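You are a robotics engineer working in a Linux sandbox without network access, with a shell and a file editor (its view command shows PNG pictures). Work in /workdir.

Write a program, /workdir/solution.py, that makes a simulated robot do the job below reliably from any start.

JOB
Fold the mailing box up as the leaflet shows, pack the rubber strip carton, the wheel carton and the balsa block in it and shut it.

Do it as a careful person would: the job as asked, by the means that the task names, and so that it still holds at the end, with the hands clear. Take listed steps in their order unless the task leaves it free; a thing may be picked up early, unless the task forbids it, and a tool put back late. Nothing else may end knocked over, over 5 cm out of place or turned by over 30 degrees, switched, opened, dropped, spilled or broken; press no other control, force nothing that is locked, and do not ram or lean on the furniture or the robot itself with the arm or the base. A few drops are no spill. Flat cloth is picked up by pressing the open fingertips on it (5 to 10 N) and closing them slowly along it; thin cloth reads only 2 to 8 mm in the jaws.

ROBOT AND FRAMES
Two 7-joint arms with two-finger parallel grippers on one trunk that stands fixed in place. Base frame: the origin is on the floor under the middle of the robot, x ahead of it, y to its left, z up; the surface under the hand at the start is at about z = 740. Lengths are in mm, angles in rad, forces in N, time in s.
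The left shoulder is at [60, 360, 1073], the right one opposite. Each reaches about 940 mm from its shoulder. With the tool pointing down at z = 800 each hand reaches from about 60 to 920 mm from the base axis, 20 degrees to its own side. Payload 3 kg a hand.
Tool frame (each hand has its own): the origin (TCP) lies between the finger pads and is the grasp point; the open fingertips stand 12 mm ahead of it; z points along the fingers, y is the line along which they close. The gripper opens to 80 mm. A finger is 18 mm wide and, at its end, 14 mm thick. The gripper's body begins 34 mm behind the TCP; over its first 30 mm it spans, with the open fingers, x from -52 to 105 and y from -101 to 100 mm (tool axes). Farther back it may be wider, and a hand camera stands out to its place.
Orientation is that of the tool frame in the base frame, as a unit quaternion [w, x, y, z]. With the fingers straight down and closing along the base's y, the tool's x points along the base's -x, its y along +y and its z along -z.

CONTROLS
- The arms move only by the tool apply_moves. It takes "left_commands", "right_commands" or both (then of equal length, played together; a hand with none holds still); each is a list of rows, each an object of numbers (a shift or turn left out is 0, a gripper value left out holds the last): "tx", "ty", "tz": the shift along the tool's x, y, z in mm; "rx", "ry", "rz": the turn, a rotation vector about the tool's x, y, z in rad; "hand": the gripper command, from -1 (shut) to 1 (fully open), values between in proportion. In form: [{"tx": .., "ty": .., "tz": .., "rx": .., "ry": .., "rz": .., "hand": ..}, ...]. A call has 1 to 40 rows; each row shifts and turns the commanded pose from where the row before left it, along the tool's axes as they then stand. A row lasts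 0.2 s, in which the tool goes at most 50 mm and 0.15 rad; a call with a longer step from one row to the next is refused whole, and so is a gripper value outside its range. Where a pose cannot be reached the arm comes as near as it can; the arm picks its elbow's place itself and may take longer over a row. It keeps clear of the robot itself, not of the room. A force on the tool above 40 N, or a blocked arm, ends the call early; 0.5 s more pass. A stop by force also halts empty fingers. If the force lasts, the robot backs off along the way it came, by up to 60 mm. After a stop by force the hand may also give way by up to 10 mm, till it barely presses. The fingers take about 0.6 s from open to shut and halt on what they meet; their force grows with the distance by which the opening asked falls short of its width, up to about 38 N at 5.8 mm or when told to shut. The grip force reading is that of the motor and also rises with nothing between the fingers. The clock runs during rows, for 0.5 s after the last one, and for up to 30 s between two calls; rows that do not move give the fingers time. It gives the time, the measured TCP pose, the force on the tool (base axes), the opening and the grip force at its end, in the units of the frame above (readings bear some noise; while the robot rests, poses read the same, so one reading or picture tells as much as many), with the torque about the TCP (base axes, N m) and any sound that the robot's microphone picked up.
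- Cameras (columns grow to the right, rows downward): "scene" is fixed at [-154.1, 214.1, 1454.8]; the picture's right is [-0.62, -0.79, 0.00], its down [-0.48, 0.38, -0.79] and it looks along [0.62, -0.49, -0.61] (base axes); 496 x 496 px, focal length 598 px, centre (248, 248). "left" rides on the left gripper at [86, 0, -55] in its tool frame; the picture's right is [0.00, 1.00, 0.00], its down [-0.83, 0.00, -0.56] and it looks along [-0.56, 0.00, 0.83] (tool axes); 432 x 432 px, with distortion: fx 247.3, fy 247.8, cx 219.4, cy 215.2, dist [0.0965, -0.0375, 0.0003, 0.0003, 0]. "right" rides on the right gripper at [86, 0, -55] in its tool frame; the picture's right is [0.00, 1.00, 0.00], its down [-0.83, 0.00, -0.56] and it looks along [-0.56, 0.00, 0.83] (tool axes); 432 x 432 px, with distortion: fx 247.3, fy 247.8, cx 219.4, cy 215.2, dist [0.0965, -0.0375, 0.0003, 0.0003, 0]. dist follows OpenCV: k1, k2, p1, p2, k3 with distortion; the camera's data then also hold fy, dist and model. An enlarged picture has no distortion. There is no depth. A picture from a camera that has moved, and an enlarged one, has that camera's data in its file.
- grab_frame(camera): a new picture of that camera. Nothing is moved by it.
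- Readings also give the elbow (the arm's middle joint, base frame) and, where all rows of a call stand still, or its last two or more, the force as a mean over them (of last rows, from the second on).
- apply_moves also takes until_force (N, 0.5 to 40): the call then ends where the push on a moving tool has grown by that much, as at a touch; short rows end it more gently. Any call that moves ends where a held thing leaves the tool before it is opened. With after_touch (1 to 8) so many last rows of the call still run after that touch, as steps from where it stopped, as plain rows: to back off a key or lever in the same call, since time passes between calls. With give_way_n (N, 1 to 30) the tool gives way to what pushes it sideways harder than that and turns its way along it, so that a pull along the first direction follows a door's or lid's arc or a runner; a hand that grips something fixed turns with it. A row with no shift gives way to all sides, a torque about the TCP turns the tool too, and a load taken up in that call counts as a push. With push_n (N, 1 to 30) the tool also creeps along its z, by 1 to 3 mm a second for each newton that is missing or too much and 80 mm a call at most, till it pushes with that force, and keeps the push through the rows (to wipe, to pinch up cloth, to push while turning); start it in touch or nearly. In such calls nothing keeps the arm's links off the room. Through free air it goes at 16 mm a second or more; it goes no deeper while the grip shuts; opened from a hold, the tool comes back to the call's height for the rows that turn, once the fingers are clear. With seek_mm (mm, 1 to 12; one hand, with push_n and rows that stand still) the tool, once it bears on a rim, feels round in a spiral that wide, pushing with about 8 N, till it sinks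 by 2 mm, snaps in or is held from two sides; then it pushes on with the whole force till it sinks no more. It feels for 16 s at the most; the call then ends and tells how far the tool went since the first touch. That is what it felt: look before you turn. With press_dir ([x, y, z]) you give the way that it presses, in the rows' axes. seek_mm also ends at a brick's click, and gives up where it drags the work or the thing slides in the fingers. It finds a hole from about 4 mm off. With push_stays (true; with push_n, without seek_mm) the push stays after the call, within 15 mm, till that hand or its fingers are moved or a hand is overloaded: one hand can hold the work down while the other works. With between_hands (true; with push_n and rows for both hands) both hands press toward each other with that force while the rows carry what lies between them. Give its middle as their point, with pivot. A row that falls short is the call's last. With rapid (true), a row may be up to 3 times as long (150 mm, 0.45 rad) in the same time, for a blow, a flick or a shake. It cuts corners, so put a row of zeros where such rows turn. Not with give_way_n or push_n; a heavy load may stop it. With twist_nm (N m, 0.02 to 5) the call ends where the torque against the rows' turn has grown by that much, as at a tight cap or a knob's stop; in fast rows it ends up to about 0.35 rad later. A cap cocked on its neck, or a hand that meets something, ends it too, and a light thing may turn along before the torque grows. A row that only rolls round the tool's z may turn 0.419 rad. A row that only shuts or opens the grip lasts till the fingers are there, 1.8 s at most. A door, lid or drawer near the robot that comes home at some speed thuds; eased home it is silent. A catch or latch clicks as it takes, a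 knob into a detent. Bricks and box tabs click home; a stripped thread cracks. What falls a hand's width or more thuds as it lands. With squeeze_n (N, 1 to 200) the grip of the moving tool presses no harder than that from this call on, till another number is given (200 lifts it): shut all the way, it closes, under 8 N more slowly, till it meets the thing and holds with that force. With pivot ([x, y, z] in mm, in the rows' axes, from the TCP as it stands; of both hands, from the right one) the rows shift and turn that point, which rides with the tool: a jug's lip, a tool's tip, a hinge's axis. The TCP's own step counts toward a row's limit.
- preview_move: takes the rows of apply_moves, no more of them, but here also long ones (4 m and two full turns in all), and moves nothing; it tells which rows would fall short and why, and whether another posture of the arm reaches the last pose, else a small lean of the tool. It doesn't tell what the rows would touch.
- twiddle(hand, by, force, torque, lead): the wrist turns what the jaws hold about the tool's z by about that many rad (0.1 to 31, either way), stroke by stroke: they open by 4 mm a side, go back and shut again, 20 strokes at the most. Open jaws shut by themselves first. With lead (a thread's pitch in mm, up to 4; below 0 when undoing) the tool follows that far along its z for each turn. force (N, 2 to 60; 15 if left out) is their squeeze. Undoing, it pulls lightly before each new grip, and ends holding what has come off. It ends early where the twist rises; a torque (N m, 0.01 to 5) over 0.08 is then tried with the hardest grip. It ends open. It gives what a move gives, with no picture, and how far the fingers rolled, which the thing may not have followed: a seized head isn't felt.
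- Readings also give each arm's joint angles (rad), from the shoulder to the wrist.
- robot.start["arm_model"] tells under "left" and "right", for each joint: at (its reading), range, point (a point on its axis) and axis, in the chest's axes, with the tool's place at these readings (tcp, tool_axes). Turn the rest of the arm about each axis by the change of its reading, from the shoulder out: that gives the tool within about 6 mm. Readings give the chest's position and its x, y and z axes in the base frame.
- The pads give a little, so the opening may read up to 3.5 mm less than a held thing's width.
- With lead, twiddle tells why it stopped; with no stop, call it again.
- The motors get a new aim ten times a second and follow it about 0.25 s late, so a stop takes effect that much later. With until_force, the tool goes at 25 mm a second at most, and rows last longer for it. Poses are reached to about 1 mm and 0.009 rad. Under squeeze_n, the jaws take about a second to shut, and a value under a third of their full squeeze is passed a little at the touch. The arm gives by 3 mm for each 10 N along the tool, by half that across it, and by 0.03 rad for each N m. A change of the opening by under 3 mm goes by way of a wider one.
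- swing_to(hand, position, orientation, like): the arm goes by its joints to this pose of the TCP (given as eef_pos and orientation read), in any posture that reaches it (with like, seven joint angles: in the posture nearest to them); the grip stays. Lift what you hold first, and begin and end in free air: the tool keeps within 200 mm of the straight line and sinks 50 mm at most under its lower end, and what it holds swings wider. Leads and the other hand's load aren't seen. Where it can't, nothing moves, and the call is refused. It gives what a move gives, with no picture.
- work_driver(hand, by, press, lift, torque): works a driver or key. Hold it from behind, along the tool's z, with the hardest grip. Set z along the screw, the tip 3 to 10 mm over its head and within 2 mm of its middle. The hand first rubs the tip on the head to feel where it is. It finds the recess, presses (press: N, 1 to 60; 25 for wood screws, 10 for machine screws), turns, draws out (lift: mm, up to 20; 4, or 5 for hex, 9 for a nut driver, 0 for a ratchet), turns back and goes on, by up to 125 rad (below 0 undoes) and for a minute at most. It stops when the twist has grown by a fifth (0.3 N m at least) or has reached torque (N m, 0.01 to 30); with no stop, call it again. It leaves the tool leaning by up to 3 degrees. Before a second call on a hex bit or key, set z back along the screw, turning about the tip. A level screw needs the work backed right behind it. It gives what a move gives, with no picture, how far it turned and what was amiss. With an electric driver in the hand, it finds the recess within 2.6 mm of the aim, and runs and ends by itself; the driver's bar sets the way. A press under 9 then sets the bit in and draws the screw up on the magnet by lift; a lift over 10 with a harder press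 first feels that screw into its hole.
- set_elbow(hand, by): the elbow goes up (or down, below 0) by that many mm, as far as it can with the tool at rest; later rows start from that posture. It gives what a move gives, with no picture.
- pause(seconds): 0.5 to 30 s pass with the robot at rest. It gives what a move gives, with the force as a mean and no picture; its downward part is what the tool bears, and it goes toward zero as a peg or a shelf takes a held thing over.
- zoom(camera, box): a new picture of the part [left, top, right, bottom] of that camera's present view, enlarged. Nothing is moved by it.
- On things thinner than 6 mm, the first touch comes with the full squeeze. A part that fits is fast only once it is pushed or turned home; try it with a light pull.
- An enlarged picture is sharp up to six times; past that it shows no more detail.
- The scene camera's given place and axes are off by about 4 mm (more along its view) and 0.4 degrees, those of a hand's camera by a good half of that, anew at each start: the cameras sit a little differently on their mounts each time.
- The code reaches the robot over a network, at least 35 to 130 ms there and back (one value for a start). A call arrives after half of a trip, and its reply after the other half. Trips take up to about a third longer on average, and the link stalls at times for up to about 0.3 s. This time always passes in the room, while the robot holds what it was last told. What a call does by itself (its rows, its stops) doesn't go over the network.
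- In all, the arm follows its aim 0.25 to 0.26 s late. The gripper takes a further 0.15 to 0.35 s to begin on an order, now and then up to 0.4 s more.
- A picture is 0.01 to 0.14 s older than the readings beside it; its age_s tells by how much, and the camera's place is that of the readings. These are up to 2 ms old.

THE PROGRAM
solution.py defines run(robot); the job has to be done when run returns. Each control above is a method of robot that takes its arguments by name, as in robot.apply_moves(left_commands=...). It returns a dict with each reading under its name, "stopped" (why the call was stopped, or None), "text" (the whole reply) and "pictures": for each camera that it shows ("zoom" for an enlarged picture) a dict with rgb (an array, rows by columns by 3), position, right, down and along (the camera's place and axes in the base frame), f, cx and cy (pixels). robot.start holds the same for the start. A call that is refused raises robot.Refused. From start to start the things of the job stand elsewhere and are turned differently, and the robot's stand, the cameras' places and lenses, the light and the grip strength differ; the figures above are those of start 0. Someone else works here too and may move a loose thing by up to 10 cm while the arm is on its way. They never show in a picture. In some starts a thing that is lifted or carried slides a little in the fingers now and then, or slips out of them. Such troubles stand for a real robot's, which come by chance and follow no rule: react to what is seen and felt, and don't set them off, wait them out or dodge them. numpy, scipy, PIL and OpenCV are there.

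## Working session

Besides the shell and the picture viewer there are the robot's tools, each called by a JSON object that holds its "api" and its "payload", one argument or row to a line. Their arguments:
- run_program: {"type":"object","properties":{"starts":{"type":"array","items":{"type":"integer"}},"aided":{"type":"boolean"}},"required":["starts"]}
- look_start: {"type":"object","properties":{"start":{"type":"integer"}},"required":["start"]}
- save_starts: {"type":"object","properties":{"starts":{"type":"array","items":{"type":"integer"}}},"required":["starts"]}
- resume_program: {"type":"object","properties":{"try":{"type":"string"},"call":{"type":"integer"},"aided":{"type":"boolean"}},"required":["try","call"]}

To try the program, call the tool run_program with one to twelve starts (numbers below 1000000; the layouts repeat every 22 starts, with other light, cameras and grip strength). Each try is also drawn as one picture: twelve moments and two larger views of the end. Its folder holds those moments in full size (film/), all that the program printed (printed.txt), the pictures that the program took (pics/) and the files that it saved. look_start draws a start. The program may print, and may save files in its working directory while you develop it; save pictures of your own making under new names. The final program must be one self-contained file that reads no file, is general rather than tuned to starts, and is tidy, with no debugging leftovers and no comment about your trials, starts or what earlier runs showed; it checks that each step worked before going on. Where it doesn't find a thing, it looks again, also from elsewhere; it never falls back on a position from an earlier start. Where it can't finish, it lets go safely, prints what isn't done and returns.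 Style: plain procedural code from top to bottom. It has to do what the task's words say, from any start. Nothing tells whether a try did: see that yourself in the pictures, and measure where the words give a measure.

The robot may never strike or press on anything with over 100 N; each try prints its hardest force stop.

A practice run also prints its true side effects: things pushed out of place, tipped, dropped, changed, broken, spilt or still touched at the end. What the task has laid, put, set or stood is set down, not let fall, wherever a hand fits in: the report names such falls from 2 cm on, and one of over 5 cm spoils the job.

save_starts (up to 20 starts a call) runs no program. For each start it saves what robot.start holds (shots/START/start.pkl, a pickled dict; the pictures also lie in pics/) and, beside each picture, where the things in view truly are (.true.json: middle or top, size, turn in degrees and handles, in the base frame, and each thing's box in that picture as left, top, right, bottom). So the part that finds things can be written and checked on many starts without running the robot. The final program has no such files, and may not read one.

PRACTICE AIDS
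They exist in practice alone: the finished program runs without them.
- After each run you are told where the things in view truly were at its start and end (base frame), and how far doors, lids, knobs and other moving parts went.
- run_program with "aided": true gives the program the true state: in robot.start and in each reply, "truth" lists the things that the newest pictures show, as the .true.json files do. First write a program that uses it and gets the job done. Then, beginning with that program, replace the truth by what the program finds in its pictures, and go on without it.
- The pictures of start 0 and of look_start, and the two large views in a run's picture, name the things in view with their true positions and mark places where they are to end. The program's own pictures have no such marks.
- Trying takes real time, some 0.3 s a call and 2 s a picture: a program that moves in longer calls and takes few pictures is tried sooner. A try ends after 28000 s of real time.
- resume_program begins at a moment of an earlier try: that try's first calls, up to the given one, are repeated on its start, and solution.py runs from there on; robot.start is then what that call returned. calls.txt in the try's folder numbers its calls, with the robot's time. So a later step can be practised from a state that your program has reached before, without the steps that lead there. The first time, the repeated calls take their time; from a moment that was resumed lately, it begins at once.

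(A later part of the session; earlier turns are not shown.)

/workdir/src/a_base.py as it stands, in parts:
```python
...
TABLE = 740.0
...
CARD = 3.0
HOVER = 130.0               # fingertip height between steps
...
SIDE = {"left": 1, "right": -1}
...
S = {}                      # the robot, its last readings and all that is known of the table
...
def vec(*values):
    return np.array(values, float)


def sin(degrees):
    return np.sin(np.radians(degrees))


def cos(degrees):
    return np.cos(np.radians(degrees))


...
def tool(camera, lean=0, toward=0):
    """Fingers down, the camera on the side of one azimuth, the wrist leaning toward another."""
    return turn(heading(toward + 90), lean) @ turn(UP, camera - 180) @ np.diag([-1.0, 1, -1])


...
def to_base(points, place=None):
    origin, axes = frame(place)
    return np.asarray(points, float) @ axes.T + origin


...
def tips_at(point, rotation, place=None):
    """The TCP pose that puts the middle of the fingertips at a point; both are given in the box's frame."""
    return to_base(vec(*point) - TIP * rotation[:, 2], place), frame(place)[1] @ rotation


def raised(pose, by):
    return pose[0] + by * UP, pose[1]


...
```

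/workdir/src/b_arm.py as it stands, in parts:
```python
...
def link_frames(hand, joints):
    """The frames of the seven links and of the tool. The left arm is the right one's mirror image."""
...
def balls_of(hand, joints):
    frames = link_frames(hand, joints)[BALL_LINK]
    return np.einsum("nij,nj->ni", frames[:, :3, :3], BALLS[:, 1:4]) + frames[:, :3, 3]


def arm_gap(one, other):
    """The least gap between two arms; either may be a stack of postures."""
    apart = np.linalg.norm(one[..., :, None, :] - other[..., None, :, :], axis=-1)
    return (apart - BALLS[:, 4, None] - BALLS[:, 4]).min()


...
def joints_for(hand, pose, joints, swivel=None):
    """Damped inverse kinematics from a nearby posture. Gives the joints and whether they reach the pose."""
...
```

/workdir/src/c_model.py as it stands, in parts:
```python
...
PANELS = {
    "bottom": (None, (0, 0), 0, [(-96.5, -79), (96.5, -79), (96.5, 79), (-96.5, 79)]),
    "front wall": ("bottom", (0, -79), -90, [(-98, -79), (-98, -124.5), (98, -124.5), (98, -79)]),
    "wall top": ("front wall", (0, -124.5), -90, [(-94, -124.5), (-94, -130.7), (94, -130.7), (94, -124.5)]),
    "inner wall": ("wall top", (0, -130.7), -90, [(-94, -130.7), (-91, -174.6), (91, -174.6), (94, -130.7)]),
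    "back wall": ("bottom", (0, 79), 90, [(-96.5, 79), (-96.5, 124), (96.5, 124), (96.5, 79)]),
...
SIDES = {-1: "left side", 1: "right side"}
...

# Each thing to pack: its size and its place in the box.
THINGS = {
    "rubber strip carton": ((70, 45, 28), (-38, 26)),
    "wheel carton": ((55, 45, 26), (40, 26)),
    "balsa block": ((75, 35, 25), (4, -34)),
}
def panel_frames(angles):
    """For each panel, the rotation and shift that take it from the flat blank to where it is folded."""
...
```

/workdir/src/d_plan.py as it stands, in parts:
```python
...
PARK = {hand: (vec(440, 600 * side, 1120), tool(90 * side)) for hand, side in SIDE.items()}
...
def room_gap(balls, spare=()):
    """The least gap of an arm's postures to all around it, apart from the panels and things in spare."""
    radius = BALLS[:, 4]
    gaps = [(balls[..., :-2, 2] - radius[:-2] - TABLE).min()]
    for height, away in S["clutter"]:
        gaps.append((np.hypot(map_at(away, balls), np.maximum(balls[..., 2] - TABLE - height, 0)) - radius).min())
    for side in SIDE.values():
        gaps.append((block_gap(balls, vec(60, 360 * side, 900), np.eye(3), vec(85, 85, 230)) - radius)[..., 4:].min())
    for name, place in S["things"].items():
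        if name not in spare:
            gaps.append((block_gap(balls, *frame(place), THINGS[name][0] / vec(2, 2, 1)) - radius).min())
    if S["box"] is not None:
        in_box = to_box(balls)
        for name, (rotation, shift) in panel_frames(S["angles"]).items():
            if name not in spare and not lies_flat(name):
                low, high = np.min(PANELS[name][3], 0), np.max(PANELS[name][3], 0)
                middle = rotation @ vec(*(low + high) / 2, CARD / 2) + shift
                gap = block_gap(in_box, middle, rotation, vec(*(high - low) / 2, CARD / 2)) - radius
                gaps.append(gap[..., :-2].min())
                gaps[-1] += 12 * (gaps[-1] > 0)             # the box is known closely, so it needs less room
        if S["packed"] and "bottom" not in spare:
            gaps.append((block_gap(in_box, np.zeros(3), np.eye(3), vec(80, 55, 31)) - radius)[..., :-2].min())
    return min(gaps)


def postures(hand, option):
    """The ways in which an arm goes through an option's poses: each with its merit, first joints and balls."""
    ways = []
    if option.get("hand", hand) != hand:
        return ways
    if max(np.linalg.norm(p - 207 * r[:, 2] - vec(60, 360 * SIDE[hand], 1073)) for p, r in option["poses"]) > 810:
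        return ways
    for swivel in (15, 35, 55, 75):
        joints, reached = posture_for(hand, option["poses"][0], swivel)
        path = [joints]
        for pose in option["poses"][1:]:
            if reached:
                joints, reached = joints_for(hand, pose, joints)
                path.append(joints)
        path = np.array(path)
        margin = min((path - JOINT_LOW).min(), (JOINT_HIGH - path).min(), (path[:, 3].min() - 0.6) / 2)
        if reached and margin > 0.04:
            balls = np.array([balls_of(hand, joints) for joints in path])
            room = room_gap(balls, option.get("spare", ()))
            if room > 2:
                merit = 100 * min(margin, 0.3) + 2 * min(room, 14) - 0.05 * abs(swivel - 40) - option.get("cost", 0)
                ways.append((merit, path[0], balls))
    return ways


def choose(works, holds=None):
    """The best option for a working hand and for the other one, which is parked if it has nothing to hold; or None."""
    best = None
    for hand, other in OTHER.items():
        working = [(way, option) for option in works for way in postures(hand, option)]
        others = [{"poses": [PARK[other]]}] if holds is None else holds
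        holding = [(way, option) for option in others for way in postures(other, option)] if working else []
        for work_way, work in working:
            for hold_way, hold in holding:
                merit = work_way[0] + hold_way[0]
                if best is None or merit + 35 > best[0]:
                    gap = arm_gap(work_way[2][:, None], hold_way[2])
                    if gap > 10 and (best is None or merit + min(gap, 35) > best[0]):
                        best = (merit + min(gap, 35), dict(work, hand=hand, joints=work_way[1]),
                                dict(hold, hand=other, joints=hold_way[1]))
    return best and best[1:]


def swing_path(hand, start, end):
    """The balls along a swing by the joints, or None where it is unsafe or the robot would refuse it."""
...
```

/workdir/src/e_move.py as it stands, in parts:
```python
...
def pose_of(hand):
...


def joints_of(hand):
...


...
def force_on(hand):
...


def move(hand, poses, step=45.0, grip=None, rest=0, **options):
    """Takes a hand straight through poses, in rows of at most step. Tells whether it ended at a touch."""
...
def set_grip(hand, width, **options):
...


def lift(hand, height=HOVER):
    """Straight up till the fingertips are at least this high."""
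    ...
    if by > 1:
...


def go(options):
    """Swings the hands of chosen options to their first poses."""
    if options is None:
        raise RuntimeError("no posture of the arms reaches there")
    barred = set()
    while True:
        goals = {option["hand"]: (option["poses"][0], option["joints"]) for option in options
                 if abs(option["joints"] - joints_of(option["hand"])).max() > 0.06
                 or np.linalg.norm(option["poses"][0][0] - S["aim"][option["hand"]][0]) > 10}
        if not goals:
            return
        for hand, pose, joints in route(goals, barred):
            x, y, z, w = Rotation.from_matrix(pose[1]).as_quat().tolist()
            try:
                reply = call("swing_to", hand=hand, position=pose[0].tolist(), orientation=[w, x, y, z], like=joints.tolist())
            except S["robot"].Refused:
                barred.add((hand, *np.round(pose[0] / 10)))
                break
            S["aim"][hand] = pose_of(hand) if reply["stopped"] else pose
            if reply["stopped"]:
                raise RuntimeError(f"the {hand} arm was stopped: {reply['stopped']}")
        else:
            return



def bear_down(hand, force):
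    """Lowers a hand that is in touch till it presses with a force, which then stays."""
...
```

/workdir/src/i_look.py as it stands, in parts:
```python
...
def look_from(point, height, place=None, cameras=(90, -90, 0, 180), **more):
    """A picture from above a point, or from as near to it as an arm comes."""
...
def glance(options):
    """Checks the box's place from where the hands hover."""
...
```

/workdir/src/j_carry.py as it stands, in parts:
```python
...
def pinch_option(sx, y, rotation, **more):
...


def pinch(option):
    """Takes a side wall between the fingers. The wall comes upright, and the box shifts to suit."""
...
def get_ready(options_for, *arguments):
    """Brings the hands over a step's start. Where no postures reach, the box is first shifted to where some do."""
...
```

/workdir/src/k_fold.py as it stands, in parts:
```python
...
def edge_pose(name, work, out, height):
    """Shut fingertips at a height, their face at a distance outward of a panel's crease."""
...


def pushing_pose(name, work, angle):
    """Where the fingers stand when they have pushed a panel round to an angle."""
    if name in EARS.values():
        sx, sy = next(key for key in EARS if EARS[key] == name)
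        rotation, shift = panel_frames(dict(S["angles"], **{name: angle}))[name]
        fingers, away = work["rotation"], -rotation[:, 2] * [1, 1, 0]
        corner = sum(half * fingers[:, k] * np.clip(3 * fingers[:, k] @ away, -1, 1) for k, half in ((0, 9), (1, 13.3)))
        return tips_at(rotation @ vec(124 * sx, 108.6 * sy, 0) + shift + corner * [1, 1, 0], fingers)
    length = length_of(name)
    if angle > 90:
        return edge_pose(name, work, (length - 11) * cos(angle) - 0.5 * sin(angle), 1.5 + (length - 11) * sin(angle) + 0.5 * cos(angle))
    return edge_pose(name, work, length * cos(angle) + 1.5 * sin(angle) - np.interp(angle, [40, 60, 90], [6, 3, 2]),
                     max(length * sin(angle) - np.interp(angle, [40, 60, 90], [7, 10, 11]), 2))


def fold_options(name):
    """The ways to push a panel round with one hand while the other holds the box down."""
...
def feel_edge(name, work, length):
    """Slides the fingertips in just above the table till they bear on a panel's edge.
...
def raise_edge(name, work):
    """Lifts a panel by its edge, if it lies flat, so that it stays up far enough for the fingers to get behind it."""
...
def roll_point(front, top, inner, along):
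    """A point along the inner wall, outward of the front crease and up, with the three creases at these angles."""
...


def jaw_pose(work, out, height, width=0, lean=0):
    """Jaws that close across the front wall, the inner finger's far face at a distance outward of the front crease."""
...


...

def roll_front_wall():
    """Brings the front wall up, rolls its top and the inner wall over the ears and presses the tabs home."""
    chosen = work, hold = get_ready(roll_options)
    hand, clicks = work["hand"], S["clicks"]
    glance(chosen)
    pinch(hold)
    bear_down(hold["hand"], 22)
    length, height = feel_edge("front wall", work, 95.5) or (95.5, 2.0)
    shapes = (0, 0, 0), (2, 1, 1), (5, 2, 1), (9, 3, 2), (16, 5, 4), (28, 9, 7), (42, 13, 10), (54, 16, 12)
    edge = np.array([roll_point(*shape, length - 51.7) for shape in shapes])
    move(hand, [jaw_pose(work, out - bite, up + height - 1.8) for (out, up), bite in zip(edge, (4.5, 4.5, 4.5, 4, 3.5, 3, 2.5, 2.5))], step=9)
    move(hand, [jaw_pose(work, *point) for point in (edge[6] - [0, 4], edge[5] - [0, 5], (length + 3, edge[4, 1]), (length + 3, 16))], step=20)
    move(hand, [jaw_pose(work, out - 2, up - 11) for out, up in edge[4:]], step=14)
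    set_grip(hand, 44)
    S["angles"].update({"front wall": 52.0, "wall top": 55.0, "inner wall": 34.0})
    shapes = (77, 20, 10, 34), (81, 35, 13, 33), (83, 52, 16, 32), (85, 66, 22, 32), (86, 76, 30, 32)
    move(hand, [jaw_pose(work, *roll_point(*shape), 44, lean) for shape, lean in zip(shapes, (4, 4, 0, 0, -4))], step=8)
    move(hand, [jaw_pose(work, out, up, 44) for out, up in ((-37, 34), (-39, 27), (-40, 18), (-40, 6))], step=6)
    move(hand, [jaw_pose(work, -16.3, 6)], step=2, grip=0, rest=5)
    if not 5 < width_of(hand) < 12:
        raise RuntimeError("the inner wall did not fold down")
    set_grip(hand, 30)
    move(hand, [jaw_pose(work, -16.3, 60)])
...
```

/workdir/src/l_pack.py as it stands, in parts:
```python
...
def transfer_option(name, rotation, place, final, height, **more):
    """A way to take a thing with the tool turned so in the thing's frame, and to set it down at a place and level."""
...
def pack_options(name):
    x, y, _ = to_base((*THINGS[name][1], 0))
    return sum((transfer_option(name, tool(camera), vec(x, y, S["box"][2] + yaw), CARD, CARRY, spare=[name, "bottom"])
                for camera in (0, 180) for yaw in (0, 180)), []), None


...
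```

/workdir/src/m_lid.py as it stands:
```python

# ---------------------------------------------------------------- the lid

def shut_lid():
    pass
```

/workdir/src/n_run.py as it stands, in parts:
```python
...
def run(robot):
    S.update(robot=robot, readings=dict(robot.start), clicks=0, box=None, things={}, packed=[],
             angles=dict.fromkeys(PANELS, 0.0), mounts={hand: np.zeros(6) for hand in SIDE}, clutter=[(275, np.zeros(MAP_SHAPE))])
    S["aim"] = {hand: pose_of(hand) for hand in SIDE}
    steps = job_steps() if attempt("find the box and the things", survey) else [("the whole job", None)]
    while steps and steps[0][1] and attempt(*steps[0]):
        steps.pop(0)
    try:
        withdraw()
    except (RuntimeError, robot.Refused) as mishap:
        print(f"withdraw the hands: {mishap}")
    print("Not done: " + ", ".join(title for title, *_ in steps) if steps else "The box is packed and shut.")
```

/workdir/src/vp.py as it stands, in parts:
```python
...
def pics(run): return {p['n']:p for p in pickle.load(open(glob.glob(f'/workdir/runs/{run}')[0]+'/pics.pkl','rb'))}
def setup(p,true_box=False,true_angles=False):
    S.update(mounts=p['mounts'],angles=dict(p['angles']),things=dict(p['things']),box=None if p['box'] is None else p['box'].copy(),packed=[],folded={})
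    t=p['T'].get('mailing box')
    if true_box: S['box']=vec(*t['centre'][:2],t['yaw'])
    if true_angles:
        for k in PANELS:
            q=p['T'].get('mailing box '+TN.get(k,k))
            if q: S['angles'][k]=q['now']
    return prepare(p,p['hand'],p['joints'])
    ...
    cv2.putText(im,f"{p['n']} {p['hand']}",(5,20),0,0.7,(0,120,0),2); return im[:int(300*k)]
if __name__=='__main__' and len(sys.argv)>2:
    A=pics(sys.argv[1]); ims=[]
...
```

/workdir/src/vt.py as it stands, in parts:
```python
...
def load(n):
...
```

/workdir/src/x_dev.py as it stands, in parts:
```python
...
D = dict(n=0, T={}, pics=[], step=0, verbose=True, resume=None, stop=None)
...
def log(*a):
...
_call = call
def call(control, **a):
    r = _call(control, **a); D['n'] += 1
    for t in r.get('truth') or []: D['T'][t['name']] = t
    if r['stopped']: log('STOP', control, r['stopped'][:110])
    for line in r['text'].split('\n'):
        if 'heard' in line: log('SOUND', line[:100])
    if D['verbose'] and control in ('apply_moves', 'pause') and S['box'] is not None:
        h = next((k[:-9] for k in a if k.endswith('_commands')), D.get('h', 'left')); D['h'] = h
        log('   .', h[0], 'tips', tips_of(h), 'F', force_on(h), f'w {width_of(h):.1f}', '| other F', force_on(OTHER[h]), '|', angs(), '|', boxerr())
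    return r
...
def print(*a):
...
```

View /workdir/runs/048_start13/film.png

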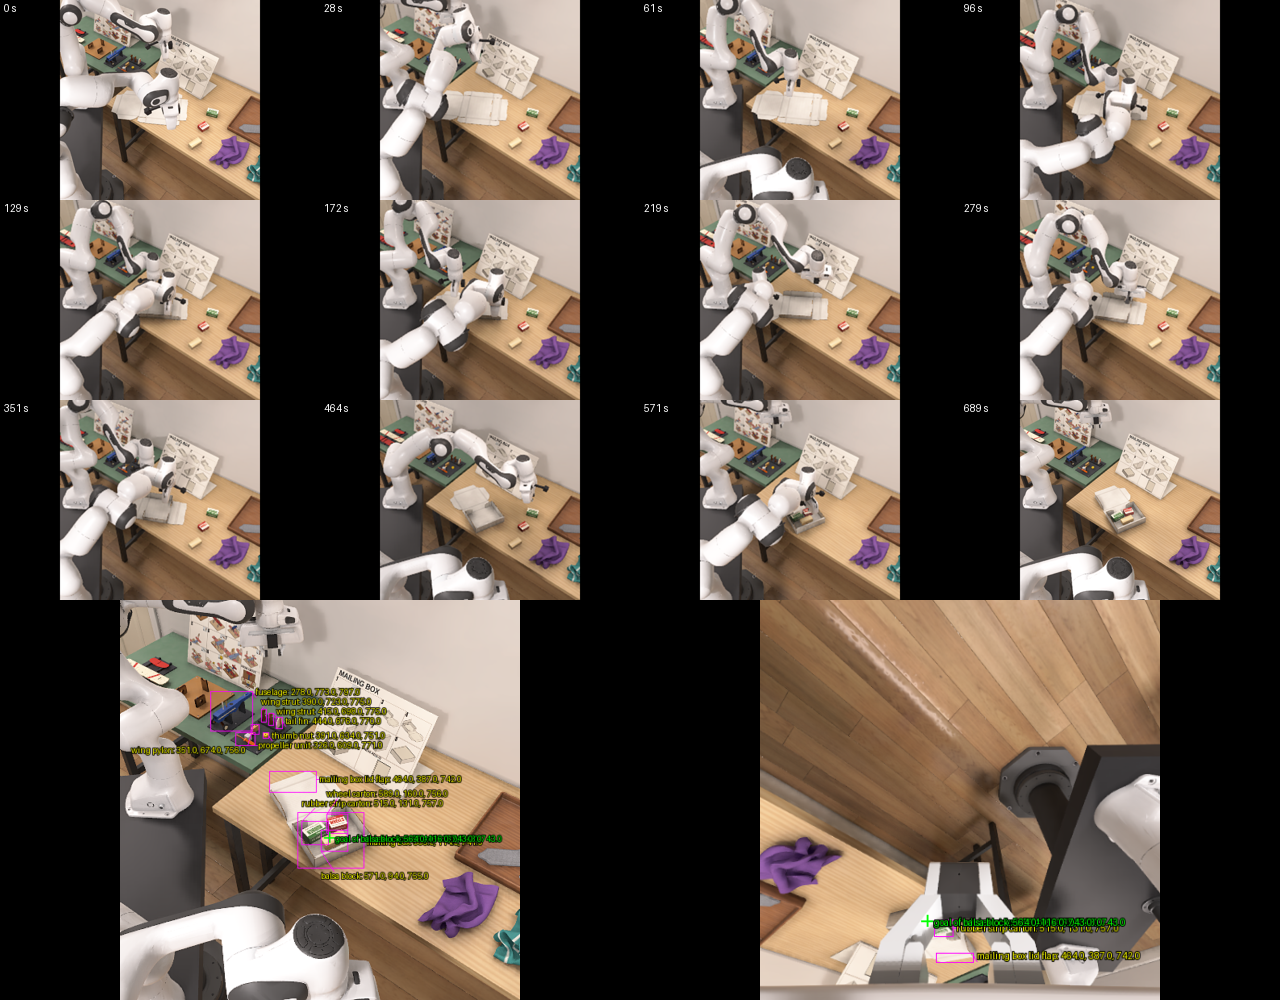

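```bash
cd /workdir/src; ./lg 048_start0 72 81 | cut -c1-100; cat > /tmp/t.py <<'EOF'
import sys; sys.argv=sys.argv[:1]
exec(open('/workdir/src/vp.py').read())
def state(run,k,n):
    st=pickle.load(open(f'/workdir/runs/{run}/state{k:02d}.pkl','rb')); S.update(st['S']); p=pics(run)[n]; S['readings']={}
    for h in SIDE:
        F=link_frames(h,p['joints'][h])[7]; x,y,z,w=Rotation.from_matrix(F[:3,:3]).as_quat()
        S['readings'].update({h+'_joint angles':p['joints'][h],h+'_eef_pos':F[:3,3],h+'_orientation':[w,x,y,z]})
state('048_start0',3,76)
ch=choose(*fold_options('left front ear'))
for o in ch:
    h=o['hand']; print(h,joints_of(h),'->',o['joints'],pose_of(h)[0],o['poses'][0][0], 'room',room_gap(balls_of(h,o['joints'])[None]))
    pose,joints=o['poses'][0],o['joints']; high=raised(pose,max(TABLE+340-pose[0][2],60)); prev=joints
    for via in (high,((high[0]+PARK[h][0])/2,high[1]),(PARK[h][0],high[1])):
        joints,ok=joints_for(h,via,joints,40); print('   via',via[0],joints,ok,swing_path(h,joints,o['joints']) is not None,swing_path(h,joints,prev) is not None,swing_path(h,joints_of(h),joints) is not None); prev=joints
print(arm_gap(*[balls_of(o['hand'],o['joints']) for o in ch]))
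EOF
python3 /tmp/t.py
```

```text
72 r [129.3 -61.9 30.1] F [0. -0.3 -0.2] w 0.3 | o [-4.6 1.8 22.5] | LS78 RS81 | [0.9 -4.5] yaw -0.7
73 r [129.8 -61. 131.5] F [0.3 -0.5 -0.2] w 0.3 | o [-3.9 2.4 24.1] | LS78 RS81 | [0.9 -4.5] yaw -0.
74 l [-12.5 50.8 129.2] F [0.6 -0.4 0.] w 43.7 | o [0.6 0.5 -0.1] | LS78 RS81 | [-0.3 -3.8] yaw -0.7
74 go l- r-
77 fit True (165, 172) moved [-1.1 -3. -0.9] [-0.3 -0.6] yaw 0.3
77 thing balsa block [474. -470. 0.] score 0.39 err [-1. 2.] -1
77 angle right side 81.0 score 0.28 | LS78 RS81
77 done fold up the right side cpu 5 LS78 RS81 [-0.3 -0.6] yaw 0.3
77 ===== 3 fold in the left front ear
77 go r-90 l90@0,148
78 PRINT fold in the left front ear: no safe way for the arms
78 go l- r-
80 fit True (171, 179) moved [-0.6 -0.4 -0.] [0.1 -0.1] yaw 0.3
80 thing balsa block [476. -472. 0.] score 0.38 err [1. 0.] -1
80 go r-90 l90@0,148
81 PRINT fold in the left front ear: no safe way for the arms
81 go l- r-Traceback (most recent call last):
  File "/tmp/t.py", line 8, in <module>
    state('048_start0',3,76)
    ~~~~~^^^^^^^^^^^^^^^^^^^
  File "/tmp/t.py", line 4, in state
    st=pickle.load(open(f'/workdir/runs/{run}/state{k:02d}.pkl','rb')); S.update(st['S']); p=pics(run)[n]; S['readings']={}
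                                                                                             ~~~~~~~~~^^^
KeyError: 76
```

```bash
cd /workdir/src; sed -i "s/3,76)/3,77)/" /tmp/t.py; python3 /tmp/t.py; sed -n 77,79p ../runs/048_start0/calls.txt; python3 - <<'EOF'
s=open('/tmp/t.py').read(); a=s.index('def state'); b=s.index("state('048")
v=open('/workdir/src/vp.py').read(); open('/workdir/src/vp.py','w').write(v.replace("if __name__",s[a:b]+"if __name__"))
EOF
```

```text
right [-2.3   0.92  2.07  2.23 -0.77  1.5  -1.49] -> [-1.55  1.35  1.77  2.98 -1.26  1.73  0.21] [ 440.88 -599.99 1120.18] [ 266.31 -282.04  882.3 ] room 5.224765876077356
   via [ 266.31 -282.04 1080.  ] [-1.93  1.07  2.63  2.75 -0.51  1.76 -0.19] True True True True
   via [ 353.15 -441.02 1100.  ] [-2.43  0.94  2.55  2.63 -0.73  1.63 -0.78] True True True True
   via [ 440. -600. 1120.] [-2.38  0.7   2.18  2.28 -0.89  1.5  -1.1 ] True True True True
left [-0.21  0.53  1.48  1.96 -0.96  1.07 -1.83] -> [-0.05  0.76  0.99  1.91 -0.8   0.93 -0.59] [ 377.88 -174.49 1077.86] [ 470.76 -100.66  882.3 ] room 109.36279296875
   via [ 470.76 -100.66 1080.  ] [-0.28  0.65  1.4   1.74 -0.66  1.33 -0.66] True True True True
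   via [ 455.38  249.67 1100.  ] [-1.81  0.75  2.25  2.41 -0.58  1.31 -1.16] True True True True
   via [ 440.  600. 1120.] [-2.51  0.68  2.15  2.26 -0.57  1.34 -2.01] True True True True
92.21862754340407
77 157.6 s grab_frame
78 162.3 s swing_to
79 165.4 s swing_to
```

```bash
cd /workdir/src; cat > ed.py <<'EOF'
def sub(f,a,b):
    f='/workdir/src/'+f; s=open(f).read(); assert s.count(a)==1,(f,a,s.count(a)); open(f,'w').write(s.replace(a,b))
def cut(f,a,b,new):
    f='/workdir/src/'+f; s=open(f).read(); i=s.index(a); j=len(s) if b is None else s.index(b,i); open(f,'w').write(s[:i]+new+s[j:])
EOF
python3 - <<'EOF'
from ed import *
sub('d_plan.py','vec(85, 85, 230)','vec(105, 105, 230)')
sub('d_plan.py','''    if option.get("hand", hand) != hand:
''','''    if option.get("hand", hand) != hand or (hand, *np.round(option["poses"][0][0] / 10)) in S["barred"]:
''')
sub('d_plan.py','''gap = arm_gap(work_way[2][:, None], hold_way[2])''','''gap = min(arm_gap(work_way[2][:work.get("held"), None], hold_way[2]), arm_gap(work_way[2], hold_way[2][0]))''')
sub('e_move.py','''            except S["robot"].Refused:
                barred.add((hand, *np.round(pose[0] / 10)))
''','''            except S["robot"].Refused:
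                barred.add((hand, *np.round(pose[0] / 10)))
                if pose is goals.get(hand, [None])[0]:
                    S["barred"] |= barred
''')
sub('n_run.py','packed=[],','packed=[], barred=set(),')
sub('c_model.py','''# Each thing to pack: its size and its place in the box.''','''# Each thing to pack: its size and its place (x, y, yaw) in the box, which leaves room for the fingers.''')
sub('c_model.py','(-38, 26)','(-3, 48, 0)'); sub('c_model.py','(40, 26)','(-32, -20, 90)'); sub('c_model.py','(4, -34)','(37, -20, 90)')
sub('l_pack.py','''    x, y, _ = to_base((*THINGS[name][1], 0))
    return sum((transfer_option(name, tool(camera), vec(x, y, S["box"][2] + yaw), CARD''','''    place = vec(*to_base(THINGS[name][1])[:2], S["box"][2] + THINGS[name][1][2])
    return sum((transfer_option(name, tool(camera), place + [0, 0, yaw], CARD''')
sub('d_plan.py','vec(80, 55, 31)','vec(60, 70, 31)')
sub('k_fold.py','''        fingers, away = work["rotation"], -rotation[:, 2] * [1, 1, 0]
''','''        fingers = work["rotation"]
        away = -panel_frames(dict(S["angles"], **{name: max(angle, 20)}))[name][0][:, 2] * [1, 1, 0]
''')
cut('k_fold.py','def roll_front_wall','    S["angles"].update({"front wall": 52.0','''def raise_front_wall(work):
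    """Lifts the front wall by its edge and lets it settle, then gets behind it and opens the jaws under its edge."""
    hand = work["hand"]
    shapes = (0, 0, 0), (2, 1, 1), (5, 2, 1), (9, 3, 2), (16, 5, 4), (28, 9, 7), (42, 13, 10), (54, 16, 12)
    bites = vec((4.5, 0), (4.5, 0), (4.5, 0), (4, 0.5), (3.5, 2), (3, 4), (2.5, 5.5), (2.5, 6.5))
    for harder in (0, 1.5, 2.5):
        length, height = feel_edge("front wall", work, 95.5) or (95.5, 2.0)
        edge = np.array([roll_point(*shape, length - 51.7) for shape in shapes])
        move(hand, [jaw_pose(work, *point) for point in edge - bites + [-harder, height - 1.8]], step=9)
        move(hand, [jaw_pose(work, *point) for point in (edge[6] - [0, 7], edge[5] - [0, 7], (length + 3, edge[4, 1]), (length + 3, 16))], step=20)
        move(hand, [jaw_pose(work, *point) for point in edge[4:] - [2, 11]], step=14)
        move(hand, [S["aim"][hand]], grip=44, rest=6)
        if np.linalg.norm(force_on(hand)) > 2.2:
            return
    raise RuntimeError("the front wall slips off the fingers")


def roll_front_wall():
    """Brings the front wall up, rolls its top and the inner wall over the ears and presses the tabs home."""
    chosen = work, hold = get_ready(roll_options)
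    hand, clicks = work["hand"], S["clicks"]
    glance(chosen)
    pinch(hold)
    bear_down(hold["hand"], 22)
    raise_front_wall(work)
''')
open('m_lid.py','w').write('''

# ---------------------------------------------------------------- the lid

# The angles of the back wall and of the lid as they go round together, and how far the fingers bite in.
LID_WAY = [(0, 6, 4), (2, 10, 5), (7, 13, 5), (14, 16, 5), (24, 18, 4), (36, 22, 3), (45, 28, 2), (54, 36, 1), (62, 44, 0), (68, 50, 0),
           (74, 58, 0), (79, 65, 0), (83, 73, 0), (85, 80, 0), (87, 86, 0), (89, 91, 0)]
LID_HELD = 9                # for so many of them the other hand holds the box


def lid_pose(work, back, lid, bite=0):
    """Where the fingers stand when they have pushed the lid's far end round so far."""
    out, height, angle = 45 * (cos(back) - 1), 1.5 + 45 * sin(back), back + lid
    if angle > 90:
        return edge_pose("lid", work, out + 135 * cos(angle) + 1.5 * sin(angle) - bite, height + 135 * sin(angle) - 1.5 * cos(angle))
    return edge_pose("lid", work, out + 148 * cos(angle) + 1.5 - bite, max(height + 148 * sin(angle) - 13, 3))


def lid_options():
    works = [dict(at=at, rotation=tool(camera), cost=abs(at) / 3, spare=list(PANELS), held=5) for at in (-30, 0, 30) for camera in (90, -90)]
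    for work in works:
        work["poses"] = [edge_pose("lid", work, 161, height) for height in (HOVER, 1)] + [lid_pose(work, *LID_WAY[k]) for k in (4, 6, LID_HELD - 1, 11, -1)]
    holds = [pinch_option(sx, -40, tool(-90, 20, -90), spare=list(PANELS)) for sx in SIDES]
    for hold in holds:
        hold["poses"][0] = tips_at(hold["point"] + [0, -130, 90], hold["rotation"])
    return works, holds


def shut_lid():
    """Brings the back wall and the lid up and over, so that the wings and the flap go in, and presses the lid down."""
    chosen = work, hold = get_ready(lid_options)
    hand = work["hand"]
    glance(chosen)
    pinch(hold)
    bear_down(hold["hand"], 18)
    raise_edge("lid", work)
    for way in LID_WAY[:LID_HELD]:
        move(hand, [lid_pose(work, *way)], step=12)
    set_grip(hold["hand"], 24)
    move(hold["hand"], [tips_at(hold["point"] + [0, -10, 36], hold["rotation"]), hold["poses"][0]])
    for way in LID_WAY[LID_HELD:]:
        move(hand, [lid_pose(work, *way)], step=6)
    bear_down(hand, 10)
    call("pause", seconds=10)
    for by in (3, 3, 6, 20):
        move(hand, [raised(S["aim"][hand], by)], step=5)
    lift(hand, 200)
    call("pause", seconds=10)
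    look_from(vec(0, 0), 400)
''')
sub('x_dev.py','''    r = _call(control, **a); D['n'] += 1''','''    try: r = _call(control, **a)
    except S['robot'].Refused as e:
        log('REFUSED', control, str(e)[:200]); raise
    D['n'] += 1''')
sub('vt.py','folded={}','barred=set()')
sub('vp.py','folded={}','barred=set()')
EOF
./mkd; time sh dry.sh "0 4 6 10 1 7 17" "2 3 5 8 9 11" | grep -E "==|carry|FAIL|fetch|Error|sl " | sed -E 's/\| .* \| (sl|l) /| … \1 /' | cut -c1-110
```

```text
== 0 [ 507. -232.   -5.] ls l90@62 r-90@-52 | 
    carry l -1 [ 435. -240.  -20.] rs r-90@-62 l90@52 | lfe r-180 l90@148 | rfe r-90 l90@148 | lbe l90 r-90@-6
    carry l -1 [ 420. -270.   10.] rw r-90@181 l90@245 | … sl l90@0 r-90@-40 | 13 s
== 4 [ 387. -299.    9.] rs l90@62 r-90@-52 | 
    carry r 1 [ 405. -300.  -10.] ls l90@62 r-90@-52 | lfe r-180 l90@148 | rfe r-90 l90@148 | lbe l90 r-90@-10
    carry l -1 [ 405. -315.   10.] rw r-90@181 l90@255 | … sl l90@-30 r-90@-40 | 12 s
== 6 [ 459. -314.    6.] ls l90@62 r-90@-52 | rs r180@-62 l90@58 | lfe r0 l90@148 | rfe r-90 l90@148 | lbe l90
    fetch [ 324. -628. -174.] [ 354. -598. -174.] r0@0 18.0 wh | ba | lw l90@243 r-90@168 | rw l90@243 r-90@16
    carry l -1 [ 405. -315.    0.] sl l90@-30 r-90@-40 | 11 s
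== 10 [ 545. -247.    6.] ls l90@62 r-90@-52 | 
    carry l -1 [ 435. -255.   20.] rs l90@62 r-90@-52 | … sl l90@0 r-90@-40 | 10 s
== 1 [621.  83.  15.] ls r-90@-62 l90@52 | rs l180@62 r-90@-58 | lfe r-90 l90@148 | rfe r180 l90@148 | lbe l90
    fetch [818. -62.  15.] [728. -92.  15.] r0@0 18.0 ru | 
    fetch [ 897. -212.  -26.] [ 732. -107.  -26.] r0@0 30.0 wh | ba | 
    carry l -1 [600.   0.  30.] lw r-90@181 l90@255 | … sl l-90@0 r-90@-40 | 14 s
== 7 [571.  80.  27.] ls r-90@-62 l90@52 | rs l90@62 r-90@-52 | lfe r-90 l90@148 | rfe r180 l90@148 | lbe l90 
    fetch [846. -42. 134.] [666. -57. 134.] r-90@0 50.0 wh | ba | lw r-90@181 l90@245 | 
    carry l -1 [615. -15.  30.] rw l90@243 r-90@168 | … sl l90@0 r-90@-40 | 14 s
== 17 [615. 152.  84.] ls r90@62 l-90@-52 | rs l90@62 r-90@-52 | lfe l90 r90@245 | rfe l0 r90@245 | lbe r0 l90
    carry l -1 [525. 120.   0.] fw r0@-5 l90@50 | 
    FAIL pack the rubber strip carton [898. 109. 123.] wh | 
    fetch [818. -98. -44.] [ 743. -128.  -44.] r0@0 18.0 ba | lw r-90@181 l90@245 | 
    carry l -1 [540.  60.  30.] rw l90@243 r-90@168 | … sl l-90@0 r-90@-40 | 22 s
== 2 [524. 206.  15.] ls r-90@-62 l90@52 | rs l90@62 r-90@-52 | lfe r-90 l90@148 | rfe r180 l90@148 | lbe l90 
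    fetch [699. -30. 109.] [639. -60. 109.] r90@0 20.0 ru | wh | ba | 
    carry l -1 [495. -60.   0.] lw r-90@181 l90@245 | … sl l90@0 r-90@-40 | 13 s
== 3 [547.  98.  34.] ls l90@62 r-90@-52 | … sl l90@30 r-90@-40 | 12 s
== 5 [510. 196. -17.] ls r-90@-62 l90@52 | rs r180@-62 l90@58 | lfe r90 l90@148 | rfe r90 l90@148 | lbe l90 r-
    carry l -1 [465. -90.   0.] lw r-90@181 l90@245 | … sl l90@0 r-90@-40 | 12 s
== 8 [570. 191.  15.] ls r-90@-62 l90@52 | rs l90@62 r-90@-52 | lfe r-90 l90@148 | rfe r180 l90@148 | lbe l90 
    carry l -1 [510. -45.   0.] lw r-90@181 l90@245 | … sl l90@0 r-90@-40 | 12 s
== 9 [555. 170.  -6.] ls r-90@-62 l90@52 | 
    carry l -1 [450. 165.  10.] rs l90@62 r-90@-52 | lfe r-90 l90@148 | rfe r-90 l90@148 | lbe r-90 l90@245 | 
    carry l 1 [420. -30. -10.] lw r-90@181 l90@245 | … sl l90@0 r-90@-40 | 15 s
== 11 [481. 175.  -1.] ls r-90@-62 l90@52 | 
    carry r -1 [405. 135.  30.] rs l90@62 r-90@-52 | lfe r-90 l90@60 | rfe r-90 l90@60 | 
    carry l 1 [390. 135.  50.] lbe r0 l90@-105 | rbe l90 r-90@-105 | fw r180@5 l90@50 | ru | wh | ba | 
    carry l -1 [420. -90. -10.] lw r-90@181 l90@245 | 
    carry l -1 [ 435. -105.   10.] rw l90@243 r-90@168 | cf l0@58 r180@185 | 
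    carry l -1 [405.   0. -20.] sl l90@0 r-90@-40 | 29 s
real	1m38.245s
user	3m9.845s
sys	0m0.530s
```

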